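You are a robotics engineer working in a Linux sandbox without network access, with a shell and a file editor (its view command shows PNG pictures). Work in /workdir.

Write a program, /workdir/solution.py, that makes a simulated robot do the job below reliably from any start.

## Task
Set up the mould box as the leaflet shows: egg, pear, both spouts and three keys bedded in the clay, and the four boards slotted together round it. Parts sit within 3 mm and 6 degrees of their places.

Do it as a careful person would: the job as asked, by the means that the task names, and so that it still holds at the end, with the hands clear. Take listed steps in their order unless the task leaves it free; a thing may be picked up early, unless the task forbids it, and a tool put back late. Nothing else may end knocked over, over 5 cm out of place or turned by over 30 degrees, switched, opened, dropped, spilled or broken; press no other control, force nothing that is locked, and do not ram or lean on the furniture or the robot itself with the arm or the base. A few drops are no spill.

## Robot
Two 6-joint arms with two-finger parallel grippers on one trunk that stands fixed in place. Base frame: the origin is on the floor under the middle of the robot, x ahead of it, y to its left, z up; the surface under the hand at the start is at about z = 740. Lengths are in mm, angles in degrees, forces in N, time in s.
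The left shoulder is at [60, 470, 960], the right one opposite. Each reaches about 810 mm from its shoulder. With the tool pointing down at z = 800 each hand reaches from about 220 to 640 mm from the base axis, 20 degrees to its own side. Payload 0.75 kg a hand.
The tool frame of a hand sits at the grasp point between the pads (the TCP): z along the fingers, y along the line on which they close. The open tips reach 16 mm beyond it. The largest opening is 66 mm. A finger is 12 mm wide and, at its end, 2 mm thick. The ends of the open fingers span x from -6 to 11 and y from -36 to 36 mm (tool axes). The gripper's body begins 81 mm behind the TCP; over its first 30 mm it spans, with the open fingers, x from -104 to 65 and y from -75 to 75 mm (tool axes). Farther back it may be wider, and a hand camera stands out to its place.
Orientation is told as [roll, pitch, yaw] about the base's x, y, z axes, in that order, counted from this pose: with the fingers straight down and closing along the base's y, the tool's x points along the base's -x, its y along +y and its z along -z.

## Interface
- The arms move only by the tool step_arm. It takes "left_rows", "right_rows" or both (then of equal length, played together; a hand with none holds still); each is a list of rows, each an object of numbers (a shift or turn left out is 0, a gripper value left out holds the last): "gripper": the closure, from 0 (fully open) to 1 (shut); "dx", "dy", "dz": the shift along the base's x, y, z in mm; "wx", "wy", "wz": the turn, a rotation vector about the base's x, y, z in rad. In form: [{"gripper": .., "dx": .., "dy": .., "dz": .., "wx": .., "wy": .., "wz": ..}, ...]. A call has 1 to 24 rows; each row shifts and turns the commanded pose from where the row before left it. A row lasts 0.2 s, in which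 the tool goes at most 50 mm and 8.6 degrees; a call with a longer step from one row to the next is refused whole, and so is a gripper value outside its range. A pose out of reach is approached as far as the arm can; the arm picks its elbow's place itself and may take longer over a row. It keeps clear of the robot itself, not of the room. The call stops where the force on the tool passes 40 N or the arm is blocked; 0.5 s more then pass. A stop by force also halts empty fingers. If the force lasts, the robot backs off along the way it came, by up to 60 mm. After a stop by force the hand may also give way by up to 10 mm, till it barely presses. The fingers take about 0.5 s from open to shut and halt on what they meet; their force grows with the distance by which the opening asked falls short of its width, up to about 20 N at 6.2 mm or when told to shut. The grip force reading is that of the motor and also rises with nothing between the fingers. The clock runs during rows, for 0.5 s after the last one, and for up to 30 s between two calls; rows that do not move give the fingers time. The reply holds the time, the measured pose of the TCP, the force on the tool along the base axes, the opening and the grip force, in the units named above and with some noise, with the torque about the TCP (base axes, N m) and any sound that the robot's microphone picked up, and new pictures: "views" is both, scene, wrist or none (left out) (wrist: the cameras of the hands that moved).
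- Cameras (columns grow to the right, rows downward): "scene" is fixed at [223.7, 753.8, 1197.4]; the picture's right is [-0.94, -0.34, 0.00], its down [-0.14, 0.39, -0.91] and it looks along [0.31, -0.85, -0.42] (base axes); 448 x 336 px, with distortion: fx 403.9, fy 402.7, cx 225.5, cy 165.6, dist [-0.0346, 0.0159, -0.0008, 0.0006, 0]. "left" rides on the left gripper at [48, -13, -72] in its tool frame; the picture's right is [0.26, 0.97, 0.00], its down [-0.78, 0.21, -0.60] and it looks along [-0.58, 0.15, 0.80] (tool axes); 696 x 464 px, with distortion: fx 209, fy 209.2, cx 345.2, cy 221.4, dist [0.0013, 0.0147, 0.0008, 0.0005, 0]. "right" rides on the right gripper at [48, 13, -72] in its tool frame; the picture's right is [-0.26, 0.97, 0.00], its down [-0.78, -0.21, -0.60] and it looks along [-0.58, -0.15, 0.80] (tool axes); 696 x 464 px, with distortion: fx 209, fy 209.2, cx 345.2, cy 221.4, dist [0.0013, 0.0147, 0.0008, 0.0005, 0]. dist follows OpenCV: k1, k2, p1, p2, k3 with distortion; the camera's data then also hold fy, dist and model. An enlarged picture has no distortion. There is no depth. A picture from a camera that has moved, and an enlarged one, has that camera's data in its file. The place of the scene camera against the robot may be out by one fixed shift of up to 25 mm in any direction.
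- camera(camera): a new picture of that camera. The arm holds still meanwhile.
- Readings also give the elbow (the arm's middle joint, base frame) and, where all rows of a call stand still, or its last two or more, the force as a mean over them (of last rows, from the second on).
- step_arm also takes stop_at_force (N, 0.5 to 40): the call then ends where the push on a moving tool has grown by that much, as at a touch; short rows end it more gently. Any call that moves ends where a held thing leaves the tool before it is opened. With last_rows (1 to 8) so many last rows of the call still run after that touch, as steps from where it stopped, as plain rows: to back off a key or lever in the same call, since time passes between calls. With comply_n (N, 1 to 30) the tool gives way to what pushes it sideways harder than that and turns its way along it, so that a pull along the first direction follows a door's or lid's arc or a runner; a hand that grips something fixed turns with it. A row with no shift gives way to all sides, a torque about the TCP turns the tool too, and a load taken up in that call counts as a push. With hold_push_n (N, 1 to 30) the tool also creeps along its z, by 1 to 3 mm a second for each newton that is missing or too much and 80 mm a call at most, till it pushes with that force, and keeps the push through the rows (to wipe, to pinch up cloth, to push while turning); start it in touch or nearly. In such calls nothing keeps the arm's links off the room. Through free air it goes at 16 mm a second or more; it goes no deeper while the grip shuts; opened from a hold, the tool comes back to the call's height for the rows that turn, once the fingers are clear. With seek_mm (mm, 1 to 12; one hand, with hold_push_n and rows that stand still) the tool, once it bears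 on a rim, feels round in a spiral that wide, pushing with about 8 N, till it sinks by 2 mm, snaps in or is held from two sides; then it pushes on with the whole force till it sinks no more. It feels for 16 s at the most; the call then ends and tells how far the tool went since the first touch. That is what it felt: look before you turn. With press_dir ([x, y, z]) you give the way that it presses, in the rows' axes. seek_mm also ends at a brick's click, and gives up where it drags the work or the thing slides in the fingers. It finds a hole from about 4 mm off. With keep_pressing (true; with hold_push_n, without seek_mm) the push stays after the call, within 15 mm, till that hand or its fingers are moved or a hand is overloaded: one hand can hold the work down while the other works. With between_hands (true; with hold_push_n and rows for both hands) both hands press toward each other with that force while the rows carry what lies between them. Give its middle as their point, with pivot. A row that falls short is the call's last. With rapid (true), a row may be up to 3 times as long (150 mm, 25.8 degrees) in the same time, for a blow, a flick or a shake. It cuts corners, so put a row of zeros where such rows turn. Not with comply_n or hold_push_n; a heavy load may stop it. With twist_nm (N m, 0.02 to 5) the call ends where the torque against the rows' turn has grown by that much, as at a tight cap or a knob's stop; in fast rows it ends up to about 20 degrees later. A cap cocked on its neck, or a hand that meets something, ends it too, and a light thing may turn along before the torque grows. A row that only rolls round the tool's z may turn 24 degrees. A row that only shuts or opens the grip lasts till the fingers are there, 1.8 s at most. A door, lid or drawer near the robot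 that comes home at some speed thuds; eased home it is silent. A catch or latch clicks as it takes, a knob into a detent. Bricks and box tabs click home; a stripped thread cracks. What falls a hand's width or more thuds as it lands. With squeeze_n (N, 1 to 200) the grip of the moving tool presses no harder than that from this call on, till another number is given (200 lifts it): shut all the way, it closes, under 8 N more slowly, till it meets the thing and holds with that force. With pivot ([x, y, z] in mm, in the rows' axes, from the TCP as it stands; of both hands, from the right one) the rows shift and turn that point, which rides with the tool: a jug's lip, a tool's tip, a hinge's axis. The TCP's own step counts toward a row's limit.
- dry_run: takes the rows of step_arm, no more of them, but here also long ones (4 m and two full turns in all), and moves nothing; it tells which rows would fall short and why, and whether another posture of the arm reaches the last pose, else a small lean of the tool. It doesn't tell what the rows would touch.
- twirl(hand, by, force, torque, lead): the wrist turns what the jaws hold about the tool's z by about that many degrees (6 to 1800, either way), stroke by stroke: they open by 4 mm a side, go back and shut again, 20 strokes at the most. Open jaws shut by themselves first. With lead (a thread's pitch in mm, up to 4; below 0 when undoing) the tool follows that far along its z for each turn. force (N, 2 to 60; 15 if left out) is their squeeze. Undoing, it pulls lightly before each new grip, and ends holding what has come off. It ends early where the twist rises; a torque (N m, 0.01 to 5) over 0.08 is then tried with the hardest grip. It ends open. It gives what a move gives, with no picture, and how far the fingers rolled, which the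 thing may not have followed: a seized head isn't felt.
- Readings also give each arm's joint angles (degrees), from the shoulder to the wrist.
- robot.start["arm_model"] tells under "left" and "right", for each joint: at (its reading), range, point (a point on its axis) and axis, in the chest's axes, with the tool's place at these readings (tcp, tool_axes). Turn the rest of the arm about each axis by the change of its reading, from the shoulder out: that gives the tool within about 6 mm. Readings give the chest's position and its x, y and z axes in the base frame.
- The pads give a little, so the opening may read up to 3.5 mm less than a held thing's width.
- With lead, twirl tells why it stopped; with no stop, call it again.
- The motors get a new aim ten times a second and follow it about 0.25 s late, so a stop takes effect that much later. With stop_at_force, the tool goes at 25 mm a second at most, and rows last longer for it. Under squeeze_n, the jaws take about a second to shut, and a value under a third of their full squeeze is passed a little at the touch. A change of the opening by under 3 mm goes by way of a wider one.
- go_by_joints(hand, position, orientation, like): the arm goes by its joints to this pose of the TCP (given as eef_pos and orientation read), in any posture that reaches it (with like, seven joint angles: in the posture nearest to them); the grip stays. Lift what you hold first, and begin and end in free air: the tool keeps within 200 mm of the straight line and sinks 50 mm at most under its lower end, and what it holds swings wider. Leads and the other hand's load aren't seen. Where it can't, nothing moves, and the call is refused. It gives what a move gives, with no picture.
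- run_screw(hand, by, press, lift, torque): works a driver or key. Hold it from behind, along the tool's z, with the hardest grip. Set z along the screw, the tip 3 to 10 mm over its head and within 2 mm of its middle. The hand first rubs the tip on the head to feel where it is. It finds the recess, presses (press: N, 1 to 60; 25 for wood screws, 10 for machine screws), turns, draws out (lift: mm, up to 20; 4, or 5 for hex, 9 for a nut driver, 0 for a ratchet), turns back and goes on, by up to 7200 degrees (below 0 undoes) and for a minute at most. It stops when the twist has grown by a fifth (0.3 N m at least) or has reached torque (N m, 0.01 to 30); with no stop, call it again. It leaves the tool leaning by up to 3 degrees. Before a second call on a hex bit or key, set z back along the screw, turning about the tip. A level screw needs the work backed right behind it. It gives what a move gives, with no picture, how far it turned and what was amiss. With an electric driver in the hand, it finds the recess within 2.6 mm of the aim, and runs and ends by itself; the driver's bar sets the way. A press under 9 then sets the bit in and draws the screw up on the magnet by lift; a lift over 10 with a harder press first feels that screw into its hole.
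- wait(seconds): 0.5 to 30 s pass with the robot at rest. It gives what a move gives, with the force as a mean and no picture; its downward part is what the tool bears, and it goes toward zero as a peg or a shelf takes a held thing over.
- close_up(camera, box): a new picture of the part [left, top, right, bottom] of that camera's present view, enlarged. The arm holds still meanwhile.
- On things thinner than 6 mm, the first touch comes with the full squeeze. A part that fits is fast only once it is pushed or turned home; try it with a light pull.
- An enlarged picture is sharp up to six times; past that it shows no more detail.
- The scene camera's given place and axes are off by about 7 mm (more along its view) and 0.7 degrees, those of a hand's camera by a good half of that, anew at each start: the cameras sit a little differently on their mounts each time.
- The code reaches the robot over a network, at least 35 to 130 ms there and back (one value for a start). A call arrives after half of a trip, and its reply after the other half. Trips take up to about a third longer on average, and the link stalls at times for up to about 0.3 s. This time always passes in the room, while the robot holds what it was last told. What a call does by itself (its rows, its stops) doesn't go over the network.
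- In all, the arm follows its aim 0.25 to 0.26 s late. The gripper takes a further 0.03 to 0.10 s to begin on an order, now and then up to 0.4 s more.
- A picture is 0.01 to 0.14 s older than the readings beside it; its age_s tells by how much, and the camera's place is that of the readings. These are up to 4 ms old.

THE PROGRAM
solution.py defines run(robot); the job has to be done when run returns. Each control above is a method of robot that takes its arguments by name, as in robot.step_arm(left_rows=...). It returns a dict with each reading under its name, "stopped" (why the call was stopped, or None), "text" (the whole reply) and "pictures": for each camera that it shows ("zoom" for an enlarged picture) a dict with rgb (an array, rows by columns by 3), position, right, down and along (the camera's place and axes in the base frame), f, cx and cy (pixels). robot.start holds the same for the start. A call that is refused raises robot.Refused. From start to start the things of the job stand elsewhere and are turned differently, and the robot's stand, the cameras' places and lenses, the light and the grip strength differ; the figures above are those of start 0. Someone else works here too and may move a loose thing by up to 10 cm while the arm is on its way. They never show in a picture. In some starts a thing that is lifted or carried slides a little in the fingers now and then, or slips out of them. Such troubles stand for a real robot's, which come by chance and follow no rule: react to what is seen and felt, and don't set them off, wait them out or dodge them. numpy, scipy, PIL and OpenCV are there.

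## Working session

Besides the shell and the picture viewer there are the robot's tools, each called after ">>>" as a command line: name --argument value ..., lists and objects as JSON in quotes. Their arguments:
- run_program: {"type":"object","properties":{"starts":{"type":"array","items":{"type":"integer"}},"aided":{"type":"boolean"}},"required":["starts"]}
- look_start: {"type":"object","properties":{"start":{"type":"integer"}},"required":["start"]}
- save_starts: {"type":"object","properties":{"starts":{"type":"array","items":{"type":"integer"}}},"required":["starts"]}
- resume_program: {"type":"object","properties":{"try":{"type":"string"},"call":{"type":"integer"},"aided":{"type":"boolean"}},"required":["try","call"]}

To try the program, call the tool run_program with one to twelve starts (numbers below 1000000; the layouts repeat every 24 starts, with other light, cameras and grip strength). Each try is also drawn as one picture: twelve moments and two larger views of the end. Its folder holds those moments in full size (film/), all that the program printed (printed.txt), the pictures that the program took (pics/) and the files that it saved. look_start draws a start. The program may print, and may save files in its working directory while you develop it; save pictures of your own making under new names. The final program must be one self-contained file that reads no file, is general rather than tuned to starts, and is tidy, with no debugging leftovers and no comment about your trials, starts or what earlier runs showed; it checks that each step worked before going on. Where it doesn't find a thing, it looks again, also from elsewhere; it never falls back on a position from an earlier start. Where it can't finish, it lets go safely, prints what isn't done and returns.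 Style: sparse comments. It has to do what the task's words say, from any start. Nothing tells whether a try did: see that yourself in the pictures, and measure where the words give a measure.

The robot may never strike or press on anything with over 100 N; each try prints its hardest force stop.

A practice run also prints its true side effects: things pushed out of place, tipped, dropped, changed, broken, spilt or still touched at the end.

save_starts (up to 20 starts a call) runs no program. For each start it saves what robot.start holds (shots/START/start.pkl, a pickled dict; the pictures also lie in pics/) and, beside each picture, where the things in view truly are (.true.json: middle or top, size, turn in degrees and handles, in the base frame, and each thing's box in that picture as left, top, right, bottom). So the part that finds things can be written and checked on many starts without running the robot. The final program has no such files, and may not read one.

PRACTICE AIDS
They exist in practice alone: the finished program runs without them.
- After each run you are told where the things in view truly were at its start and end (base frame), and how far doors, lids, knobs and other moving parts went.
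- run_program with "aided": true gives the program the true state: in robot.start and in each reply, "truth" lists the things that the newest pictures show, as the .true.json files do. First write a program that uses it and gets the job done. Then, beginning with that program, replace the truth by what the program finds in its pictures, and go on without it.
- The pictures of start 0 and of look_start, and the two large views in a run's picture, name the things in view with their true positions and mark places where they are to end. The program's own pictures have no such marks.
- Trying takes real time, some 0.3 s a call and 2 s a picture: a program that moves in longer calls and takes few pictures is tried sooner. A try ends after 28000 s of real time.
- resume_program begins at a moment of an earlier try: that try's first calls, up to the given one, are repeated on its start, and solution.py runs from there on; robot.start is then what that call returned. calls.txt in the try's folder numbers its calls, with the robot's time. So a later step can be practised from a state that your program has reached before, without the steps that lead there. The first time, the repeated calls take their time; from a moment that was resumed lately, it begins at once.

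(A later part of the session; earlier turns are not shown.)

>>> run_program --starts '[192,193,194,195,196,197,198,199,211,212]' --aided false

```text
start 192: the program ran to its end; ended at 1142 s after 686 calls; force stops 0; side effects: none; picture: runs/045_start192/film.png
truly, at the start (base frame, mm): mould board middle [495.0, 1.0, 763.0], turned -93.0 degrees; clay egg middle [489.0, -422.0, 759.0], turned -75.0 degrees; pouring spout middle [395.0, -245.0, 774.0], turned -82.0 degrees; clay pear middle [681.0, -148.0, 757.0], turned 129.0 degrees; pouring spout middle [411.0, -354.0, 774.0], turned -82.0 degrees; mould key middle [648.0, 100.0, 753.0], turned -155.0 degrees; mould key middle [509.0, -314.0, 753.0], turned -94.0 degrees; mould key middle [346.0, -116.0, 753.0], turned -90.0 degrees; long board middle [381.0, 290.0, 788.0], turned -119.0 degrees; short board middle [421.0, 267.0, 788.0], turned -119.0 degrees; long board middle [461.0, 245.0, 788.0], turned -119.0 degrees; short board middle [501.0, 222.0, 788.0], turned -119.0 degrees; model rest middle [385.0, -271.0, 755.0], turned -82.0 degrees; board rack middle [441.0, 256.0, 754.0], turned -119.0 degrees; key block middle [555.0, -235.0, 748.0], turned -90.0 degrees
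truly, at the end (base frame, mm): mould board middle [452.0, 12.0, 763.0], turned -91.0 degrees; clay egg middle [455.0, 43.0, 786.0], turned -90.0 degrees; pouring spout middle [497.0, 42.0, 785.0], turned -91.0 degrees; clay pear middle [452.0, -17.0, 786.0], turned -89.0 degrees; pouring spout middle [497.0, -19.0, 785.0], turned -91.0 degrees; mould key middle [410.0, 67.0, 790.0], turned -64.0 degrees; mould key middle [497.0, 12.0, 790.0], turned 167.0 degrees; mould key middle [407.0, -40.0, 790.0], turned -93.0 degrees; long board middle [389.0, 14.0, 798.0], turned -91.0 degrees; short board middle [451.0, -60.0, 798.0], turned -1.0 degrees; long board middle [515.0, 12.0, 798.0], turned -91.0 degrees; short board middle [453.0, 86.0, 798.0], turned -1.0 degrees; model rest middle [384.0, -271.0, 755.0], turned -82.0 degrees
Trying again: something is in the left hand's way
Trying again: the short doesn't go into its place
The mould box is set up.

start 193: the program ran to its end; ended at 906 s after 513 calls; force stops 0; side effects: none; picture: runs/045_start193/film.png
truly, at the start (base frame, mm): mould board middle [552.0, -1.0, 763.0], turned 10.0 degrees; clay egg middle [383.0, -418.0, 759.0], turned -84.0 degrees; pouring spout middle [473.0, -239.0, 774.0], turned -98.0 degrees; clay pear middle [332.0, -150.0, 757.0], turned -146.0 degrees; pouring spout middle [457.0, -348.0, 774.0], turned -98.0 degrees; mould key middle [523.0, -458.0, 753.0], turned 113.0 degrees; mould key middle [552.0, -399.0, 753.0], turned 125.0 degrees; mould key middle [670.0, -228.0, 753.0], turned 128.0 degrees; long board middle [313.0, 254.0, 788.0], turned -98.0 degrees; short board middle [359.0, 248.0, 788.0], turned -98.0 degrees; long board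 middle [404.0, 242.0, 788.0], turned -98.0 degrees; short board middle [450.0, 235.0, 788.0], turned -98.0 degrees; model rest middle [456.0, -262.0, 755.0], turned -98.0 degrees; board rack middle [381.0, 245.0, 754.0], turned -98.0 degrees; key block middle [555.0, -235.0, 748.0], turned -90.0 degrees
truly, at the end (base frame, mm): mould board middle [474.0, 23.0, 763.0], turned 11.0 degrees; clay egg middle [444.0, 20.0, 786.0], turned 12.0 degrees; pouring spout middle [436.0, 61.0, 785.0], turned 11.0 degrees; clay pear middle [503.0, 29.0, 786.0], turned 10.0 degrees; pouring spout middle [495.0, 72.0, 785.0], turned 12.0 degrees; mould key middle [535.0, -9.0, 790.0], turned -87.0 degrees; mould key middle [465.0, 66.0, 790.0], turned 137.0 degrees; mould key middle [430.0, -30.0, 790.0], turned 177.0 degrees; long board middle [461.0, 85.0, 798.0], turned 11.0 degrees; short board middle [545.0, 37.0, 798.0], turned -78.0 degrees; long board middle [487.0, -39.0, 798.0], turned -169.0 degrees; short board middle [402.0, 9.0, 798.0], turned -78.0 degrees
The mould box is set up.

start 194: the program ran to its end; ended at 976 s after 568 calls; force stops 0; side effects: none; picture: runs/045_start194/film.png
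truly, at the start (base frame, mm): mould board middle [465.0, 6.0, 763.0], turned 12.0 degrees; clay egg middle [687.0, -168.0, 759.0], turned -143.0 degrees; pouring spout middle [461.0, -236.0, 774.0], turned -91.0 degrees; clay pear middle [375.0, -275.0, 757.0], turned -17.0 degrees; pouring spout middle [458.0, -346.0, 774.0], turned -91.0 degrees; mould key middle [667.0, -228.0, 753.0], turned -159.0 degrees; mould key middle [588.0, -257.0, 753.0], turned 42.0 degrees; mould key middle [261.0, -313.0, 753.0], turned -96.0 degrees; long board middle [538.0, 304.0, 788.0], turned -117.0 degrees; short board middle [579.0, 283.0, 788.0], turned -117.0 degrees; long board middle [620.0, 262.0, 788.0], turned -117.0 degrees; short board middle [661.0, 241.0, 788.0], turned -117.0 degrees; model rest middle [447.0, -260.0, 755.0], turned -91.0 degrees; key block middle [538.0, -233.0, 748.0], turned -97.0 degrees
truly, at the end (base frame, mm): mould board middle [465.0, 6.0, 763.0], turned 12.0 degrees; clay egg middle [436.0, 3.0, 786.0], turned 11.0 degrees; pouring spout middle [427.0, 43.0, 785.0], turned 12.0 degrees; clay pear middle [495.0, 13.0, 786.0], turned 12.0 degrees; pouring spout middle [485.0, 56.0, 785.0], turned 12.0 degrees; mould key middle [422.0, -48.0, 790.0], turned -121.0 degrees; mould key middle [456.0, 50.0, 790.0], turned 99.0 degrees; mould key middle [528.0, -25.0, 790.0], turned 82.0 degrees; long board middle [452.0, 68.0, 798.0], turned 13.0 degrees; short board middle [537.0, 22.0, 798.0], turned -78.0 degrees; long board middle [478.0, -56.0, 798.0], turned -167.0 degrees; short board middle [394.0, -10.0, 798.0], turned 102.0 degrees
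Trying again: the key is not where it was
The mould box is set up.

start 195: the program ran to its end; ended at 894 s after 503 calls; force stops 0; side effects: none; picture: runs/045_start195/film.png
truly, at the start (base frame, mm): mould board middle [523.0, 16.0, 763.0], turned -95.0 degrees; clay egg middle [635.0, -209.0, 759.0], turned -148.0 degrees; pouring spout middle [467.0, -212.0, 774.0], turned -82.0 degrees; clay pear middle [353.0, 61.0, 757.0], turned 64.0 degrees; pouring spout middle [483.0, -320.0, 774.0], turned -82.0 degrees; mould key middle [660.0, -344.0, 753.0], turned -142.0 degrees; mould key middle [411.0, -428.0, 753.0], turned 162.0 degrees; mould key middle [295.0, -254.0, 753.0], turned -18.0 degrees; long board middle [440.0, 297.0, 788.0], turned -104.0 degrees; short board middle [485.0, 286.0, 788.0], turned -104.0 degrees; long board middle [529.0, 275.0, 788.0], turned -104.0 degrees; short board middle [574.0, 264.0, 788.0], turned -104.0 degrees; model rest middle [457.0, -238.0, 755.0], turned -82.0 degrees; key block middle [555.0, -235.0, 748.0], turned -90.0 degrees; board rack middle [507.0, 280.0, 754.0], turned -104.0 degrees
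truly, at the end (base frame, mm): mould board middle [481.0, 29.0, 763.0], turned -95.0 degrees; clay egg middle [487.0, 59.0, 786.0], turned -95.0 degrees; pouring spout middle [528.0, 56.0, 785.0], turned -95.0 degrees; clay pear middle [479.0, 0.0, 786.0], turned -96.0 degrees; pouring spout middle [523.0, -4.0, 785.0], turned -94.0 degrees; mould key middle [442.0, 88.0, 790.0], turned -133.0 degrees; mould key middle [525.0, 26.0, 790.0], turned 8.0 degrees; mould key middle [433.0, -21.0, 790.0], turned -80.0 degrees; long board middle [544.0, 24.0, 798.0], turned -95.0 degrees; short board middle [476.0, -44.0, 798.0], turned -5.0 degrees; long board middle [419.0, 35.0, 798.0], turned -95.0 degrees; short board middle [488.0, 102.0, 798.0], turned -5.0 degrees
Trying again: the right arm stopped: stopped in row 4 (right hand): the held thing left the tool; the commanded pose is now the measured one
The mould box is set up.

start 196: the program ran to its end; ended at 953 s after 580 calls; force stops 0; side effects: none; picture: runs/045_start196/film.png
truly, at the start (base frame, mm): mould board middle [516.0, -65.0, 763.0], turned 83.0 degrees; clay egg middle [629.0, -329.0, 759.0], turned 156.0 degrees; pouring spout middle [463.0, -295.0, 774.0], turned -90.0 degrees; clay pear middle [529.0, -450.0, 757.0], turned 7.0 degrees; pouring spout middle [463.0, -405.0, 774.0], turned -90.0 degrees; mould key middle [338.0, -123.0, 753.0], turned 55.0 degrees; mould key middle [258.0, -224.0, 753.0], turned -42.0 degrees; mould key middle [348.0, -477.0, 753.0], turned 171.0 degrees; long board middle [451.0, 259.0, 788.0], turned -125.0 degrees; short board middle [488.0, 232.0, 788.0], turned -125.0 degrees; long board middle [526.0, 206.0, 788.0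], turned -125.0 degrees; short board middle [564.0, 180.0, 788.0], turned -125.0 degrees; board rack middle [507.0, 219.0, 754.0], turned -125.0 degrees; model rest middle [450.0, -320.0, 755.0], turned -90.0 degrees; key block middle [555.0, -285.0, 748.0], turned -90.0 degrees
truly, at the end (base frame, mm): mould board middle [471.0, -63.0, 763.0], turned 81.0 degrees; clay egg middle [464.0, -92.0, 786.0], turned 81.0 degrees; clay pear middle [475.0, -33.0, 786.0], turned 81.0 degrees; pouring spout middle [433.0, -27.0, 785.0], turned 81.0 degrees; mould key middle [428.0, -56.0, 790.0], turned 18.0 degrees; mould key middle [505.0, -121.0, 795.0], turned 2.0 degrees; mould key middle [522.0, -16.0, 790.0], turned -73.0 degrees; long board middle [533.0, -73.0, 798.0], turned -99.0 degrees; short board middle [482.0, 9.0, 798.0], turned -9.0 degrees; long board middle [409.0, -53.0, 798.0], turned 81.0 degrees; short board middle [460.0, -135.0, 798.0], turned 171.0 degrees; model rest middle [448.0, -323.0, 755.0], turned -90.0 degrees
Trying again: the key is not in the hand
The mould box is set up.

start 197: the program ran to its end; ended at 951 s after 560 calls; force stops 0; side effects: none; picture: runs/045_start197/film.png
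truly, at the start (base frame, mm): mould board middle [513.0, 1.0, 763.0], turned -89.0 degrees; clay egg middle [409.0, -338.0, 759.0], turned -12.0 degrees; pouring spout middle [471.0, -222.0, 774.0], turned -84.0 degrees; clay pear middle [412.0, -448.0, 757.0], turned 41.0 degrees; pouring spout middle [483.0, -331.0, 774.0], turned -84.0 degrees; mould key middle [347.0, -75.0, 753.0], turned 60.0 degrees; mould key middle [623.0, -150.0, 753.0], turned 101.0 degrees; mould key middle [547.0, -345.0, 749.0], turned -175.0 degrees; long board middle [400.0, 237.0, 788.0], turned -77.0 degrees; short board middle [445.0, 247.0, 788.0], turned -77.0 degrees; long board middle [490.0, 257.0, 788.0], turned -77.0 degrees; short board middle [535.0, 268.0, 788.0], turned -77.0 degrees; board rack middle [468.0, 252.0, 754.0], turned -77.0 degrees; model rest middle [460.0, -248.0, 755.0], turned -84.0 degrees; key block middle [551.0, -204.0, 748.0], turned -88.0 degrees; leaflet middle [764.0, -40.0, 873.0], turned -93.0 degrees
truly, at the end (base frame, mm): mould board middle [469.0, -4.0, 763.0], turned -91.0 degrees; clay egg middle [472.0, 26.0, 786.0], turned -91.0 degrees; pouring spout middle [514.0, 26.0, 785.0], turned -90.0 degrees; clay pear middle [470.0, -33.0, 786.0], turned -90.0 degrees; pouring spout middle [513.0, -34.0, 785.0], turned -91.0 degrees; mould key middle [425.0, -57.0, 790.0], turned 41.0 degrees; mould key middle [513.0, -4.0, 790.0], turned 119.0 degrees; mould key middle [426.0, 51.0, 790.0], turned -176.0 degrees; long board middle [406.0, -2.0, 798.0], turned -91.0 degrees; short board middle [469.0, -76.0, 798.0], turned 179.0 degrees; long board middle [532.0, -4.0, 798.0], turned -90.0 degrees; short board middle [470.0, 70.0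, 798.0], turned -1.0 degrees
Trying again: the long can't be put down as it is held
The mould box is set up.

start 198: the program ran to its end; ended at 3020 s after 1660 calls; force stops 3, the hardest at 43 N; side effects: none; picture: runs/045_start198/film.png
truly, at the start (base frame, mm): mould board middle [570.0, 29.0, 763.0], turned 177.0 degrees; clay egg middle [626.0, -271.0, 759.0], turned -96.0 degrees; pouring spout middle [478.0, -216.0, 774.0], turned -87.0 degrees; clay pear middle [355.0, -207.0, 757.0], turned 146.0 degrees; pouring spout middle [483.0, -326.0, 774.0], turned -87.0 degrees; mould key middle [623.0, -181.0, 753.0], turned -171.0 degrees; mould key middle [419.0, -435.0, 753.0], turned -175.0 degrees; mould key middle [388.0, -315.0, 753.0], turned 55.0 degrees; long board middle [474.0, 271.0, 788.0], turned -96.0 degrees; short board middle [520.0, 266.0, 788.0], turned -96.0 degrees; long board middle [566.0, 261.0, 788.0], turned -96.0 degrees; short board middle [611.0, 256.0, 788.0], turned -96.0 degrees; model rest middle [466.0, -242.0, 755.0], turned -87.0 degrees; key block middle [555.0, -235.0, 748.0], turned -90.0 degrees; board rack middle [543.0, 263.0, 754.0], turned -96.0 degrees
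truly, at the end (base frame, mm): mould board middle [449.0, 39.0, 763.0], turned 170.0 degrees; clay egg middle [478.0, 32.0, 786.0], turned 170.0 degrees; pouring spout middle [410.0, -10.0, 783.0], turned 172.0 degrees; clay pear middle [419.0, 44.0, 786.0], turned 170.0 degrees; pouring spout middle [468.0, -21.0, 784.0], turned 170.0 degrees; mould key middle [403.0, 92.0, 790.0], turned -101.0 degrees; mould key middle [441.0, -4.0, 790.0], turned 173.0 degrees; mould key middle [509.0, 73.0, 790.0], turned 14.0 degrees; long board middle [486.0, 208.0, 780.0], turned -178.0 degrees; short board middle [554.0, 148.0, 798.0], turned 86.0 degrees; long board middle [478.0, 98.0, 798.0], turned 170.0 degrees; short board middle [415.0, 424.0, 780.0], turned 120.0 degrees
Trying again: the short has turned in the fingers
Trying again: the short doesn't go into its place
Trying again: the short doesn't go into its place
Trying again: something is in the left hand's way
Trying again: the short doesn't go into its place
Trying again: the short doesn't go into its place
Trying again: the short doesn't go into its place
Trying again: the short is not where it was
Trying again: the short doesn't go into its place
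Trying again: something is in the left hand's way
Trying again: the short doesn't go into its place
Trying again: the short doesn't go into its place
Trying again: the short doesn't go into its place
Trying again: the mould doesn't show clearly
Trying again: the long is not where it was
Trying again: the short has moved
Trying again: the left arm stopped: stopped in row 3 (left hand): the force on the tool passed its limit at 41 N (the readings are from after the stop); the commanded pose is now the measured one
Trying again: the short can't be put down as it is held
Trying again: the mould doesn't show clearly
Trying again: the mould doesn't show clearly
Trying again: the mould doesn't show clearly
Trying again: the mould doesn't show clearly
Trying again: the mould doesn't show clearly
Trying again: the left arm stopped: stopped in row 11 (left hand): the force on the tool passed its limit at 43 N (the readings are from after the stop); the commanded pose is now the measured one
Trying again: the left arm stopped: stopped in row 6 (left hand): the force on the tool passed its limit at 41 N (the readings are from after the stop); the commanded pose is now the measured one
Trying again: the left arm stopped: stopped in row 6 (left hand): the force on the tool passed its limit at 41 N (the readings are from after the stop); the commanded pose is now the measured one
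Trying again: something is in the left hand's way
Trying again: something is in the left hand's way
Giving up: something is in the left hand's way
Not in place: short

start 199: the program ran to its end; ended at 876 s after 527 calls; force stops 0; side effects: none; picture: runs/045_start199/film.png
truly, at the start (base frame, mm): mould board middle [471.0, -107.0, 763.0], turned -90.0 degrees; clay egg middle [645.0, -321.0, 759.0], turned -40.0 degrees; pouring spout middle [444.0, -342.0, 774.0], turned -89.0 degrees; clay pear middle [375.0, -241.0, 757.0], turned 171.0 degrees; pouring spout middle [446.0, -452.0, 774.0], turned -89.0 degrees; mould key middle [627.0, 85.0, 753.0], turned -116.0 degrees; mould key middle [676.0, -207.0, 753.0], turned -95.0 degrees; mould key middle [625.0, -184.0, 753.0], turned -124.0 degrees; long board middle [345.0, 173.0, 788.0], turned -93.0 degrees; short board middle [391.0, 171.0, 788.0], turned -93.0 degrees; long board middle [437.0, 168.0, 788.0], turned -93.0 degrees; short board middle [483.0, 166.0, 788.0], turned -93.0 degrees; model rest middle [431.0, -367.0, 755.0], turned -89.0 degrees; key block middle [555.0, -335.0, 748.0], turned -90.0 degrees; board rack middle [414.0, 170.0, 754.0], turned -93.0 degrees
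truly, at the end (base frame, mm): mould board middle [471.0, -107.0, 763.0], turned -90.0 degrees; clay egg middle [474.0, -77.0, 786.0], turned -90.0 degrees; pouring spout middle [515.0, -77.0, 785.0], turned -90.0 degrees; clay pear middle [471.0, -137.0, 787.0], turned -98.0 degrees; pouring spout middle [516.0, -138.0, 785.0], turned -90.0 degrees; mould key middle [427.0, -53.0, 790.0], turned -62.0 degrees; mould key middle [515.0, -107.0, 790.0], turned -103.0 degrees; long board middle [534.0, -107.0, 798.0], turned -90.0 degrees; short board middle [471.0, -180.0, 798.0], turned 0.0 degrees; long board middle [408.0, -107.0, 798.0], turned -90.0 degrees; short board middle [472.0, -34.0, 798.0], turned 0.0 degrees; model rest middle [429.0, -369.0, 755.0], turned -89.0 degrees
The mould box is set up.

start 211: the program ran to its end; ended at 1246 s after 686 calls; force stops 0; side effects: none; picture: runs/045_start211/film.png
truly, at the start (base frame, mm): mould board middle [557.0, -56.0, 763.0], turned -12.0 degrees; clay egg middle [511.0, -431.0, 759.0], turned -110.0 degrees; pouring spout middle [463.0, -295.0, 774.0], turned -90.0 degrees; clay pear middle [363.0, -383.0, 757.0], turned 28.0 degrees; pouring spout middle [463.0, -405.0, 774.0], turned -90.0 degrees; mould key middle [602.0, -278.0, 753.0], turned -92.0 degrees; mould key middle [352.0, -56.0, 753.0], turned -4.0 degrees; mould key middle [322.0, -148.0, 753.0], turned -57.0 degrees; long board middle [472.0, 270.0, 788.0], turned -123.0 degrees; short board middle [510.0, 245.0, 788.0], turned -123.0 degrees; long board middle [549.0, 220.0, 788.0], turned -123.0 degrees; short board middle [587.0, 195.0, 788.0], turned -123.0 degrees; model rest middle [450.0,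 -320.0, 755.0], turned -90.0 degrees; key block middle [543.0, -330.0, 748.0], turned -82.0 degrees; board rack middle [530.0, 233.0, 754.0], turned -123.0 degrees
truly, at the end (base frame, mm): mould board middle [528.0, -55.0, 763.0], turned -11.0 degrees; clay egg middle [499.0, -47.0, 786.0], turned -17.0 degrees; pouring spout middle [508.0, -5.0, 785.0], turned -11.0 degrees; clay pear middle [558.0, -60.0, 786.0], turned -11.0 degrees; pouring spout middle [566.0, -16.0, 785.0], turned -11.0 degrees; mould key middle [468.0, -88.0, 790.0], turned -67.0 degrees; mould key middle [537.0, -11.0, 790.0], turned 40.0 degrees; mould key middle [573.0, -108.0, 790.0], turned 159.0 degrees; long board middle [540.0, 7.0, 798.0], turned -11.0 degrees; short board middle [600.0, -68.0, 798.0], turned -101.0 degrees; long board middle [516.0, -116.0, 798.0], turned 169.0 degrees; short board middle [456.0, -41.0, 798.0], turned 79.0 degrees; model rest middle [449.0, -318.0, 755.0], turned -90.0 degrees
Trying again: something is in the right hand's way
The mould box is set up.

start 212: the program ran to its end; ended at 895 s after 537 calls; force stops 0; side effects: none; picture: runs/045_start212/film.png
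truly, at the start (base frame, mm): mould board middle [551.0, 72.0, 763.0], turned -170.0 degrees; clay egg middle [686.0, -142.0, 759.0], turned -167.0 degrees; pouring spout middle [522.0, -192.0, 774.0], turned -91.0 degrees; clay pear middle [395.0, -200.0, 757.0], turned -76.0 degrees; pouring spout middle [520.0, -302.0, 774.0], turned -91.0 degrees; mould key middle [704.0, 174.0, 753.0], turned 73.0 degrees; mould key middle [353.0, 21.0, 753.0], turned 163.0 degrees; mould key middle [279.0, -51.0, 753.0], turned -84.0 degrees; long board middle [462.0, 345.0, 788.0], turned -96.0 degrees; short board middle [508.0, 341.0, 788.0], turned -96.0 degrees; long board middle [554.0, 336.0, 788.0], turned -96.0 degrees; short board middle [600.0, 332.0, 788.0], turned -96.0 degrees; board rack middle [531.0, 338.0, 754.0], turned -96.0 degrees; model rest middle [508.0, -217.0, 755.0], turned -91.0 degrees; key block middle [605.0, -185.0, 748.0], turned -90.0 degrees
truly, at the end (base frame, mm): mould board middle [470.0, 87.0, 763.0], turned -175.0 degrees; clay egg middle [500.0, 87.0, 786.0], turned -175.0 degrees; pouring spout middle [444.0, 42.0, 786.0], turned -174.0 degrees; clay pear middle [440.0, 84.0, 786.0], turned -175.0 degrees; pouring spout middle [504.0, 47.0, 785.0], turned -174.0 degrees; mould key middle [521.0, 136.0, 790.0], turned 104.0 degrees; mould key middle [475.0, 43.0, 790.0], turned 134.0 degrees; mould key middle [413.0, 126.0, 790.0], turned -80.0 degrees; long board middle [477.0, 24.0, 798.0], turned 5.0 degrees; short board middle [398.0, 81.0, 798.0], turned -85.0 degrees; long board middle [465.0, 150.0, 798.0], turned -175.0 degrees; short board middle [543.0, 94.0, 798.0], turned -85.0 degrees
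Trying again: the left arm stopped: stopped in row 9 (left hand): the held thing left the tool; the commanded pose is now the measured one
The mould box is set up.
```

```bash
cd /workdir; ls runs | tail -12; ls runs/045_start196 runs/045_start196/film; cat runs/045_start196/printed.txt; tail -30 runs/045_start196/calls.txt; wc -l runs/045_start196/calls.txt
```

```text
044_start190
044_start191
045_start192
045_start193
045_start194
045_start195
045_start196
045_start197
045_start198
045_start199
045_start211
045_start212
runs/045_start196:
calls.txt
film
film.png
pics
printed.txt
solution.py

runs/045_start196/film:
00_0s.png
01_36s.png
02_63s.png
03_109s.png
04_160s.png
05_229s.png
06_290s.png
07_405s.png
08_558s.png
09_730s.png
10_819s.png
11_953s.png
Trying again: the key is not in the hand
The mould box is set up.
551 910.6 s step_arm
552 912.2 s step_arm
553 914.0 s step_arm
554 915.5 s step_arm
555 917.1 s step_arm
556 919.3 s step_arm
557 920.7 s step_arm
558 922.0 s step_arm
559 924.2 s step_arm
560 925.8 s step_arm
561 927.4 s step_arm
562 928.5 s step_arm
563 930.5 s step_arm
564 931.9 s step_arm
565 931.9 s camera
566 932.1 s close_up
567 937.1 s step_arm
568 939.9 s step_arm
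569 940.0 s camera
570 940.3 s close_up
571 941.2 s close_up
572 941.4 s close_up
573 941.6 s close_up
574 941.7 s close_up
575 941.8 s close_up
576 941.9 s close_up
577 942.1 s close_up
578 947.6 s step_arm
579 951.9 s step_arm
580 952.7 s go_by_joints
580 runs/045_start196/calls.txt
```

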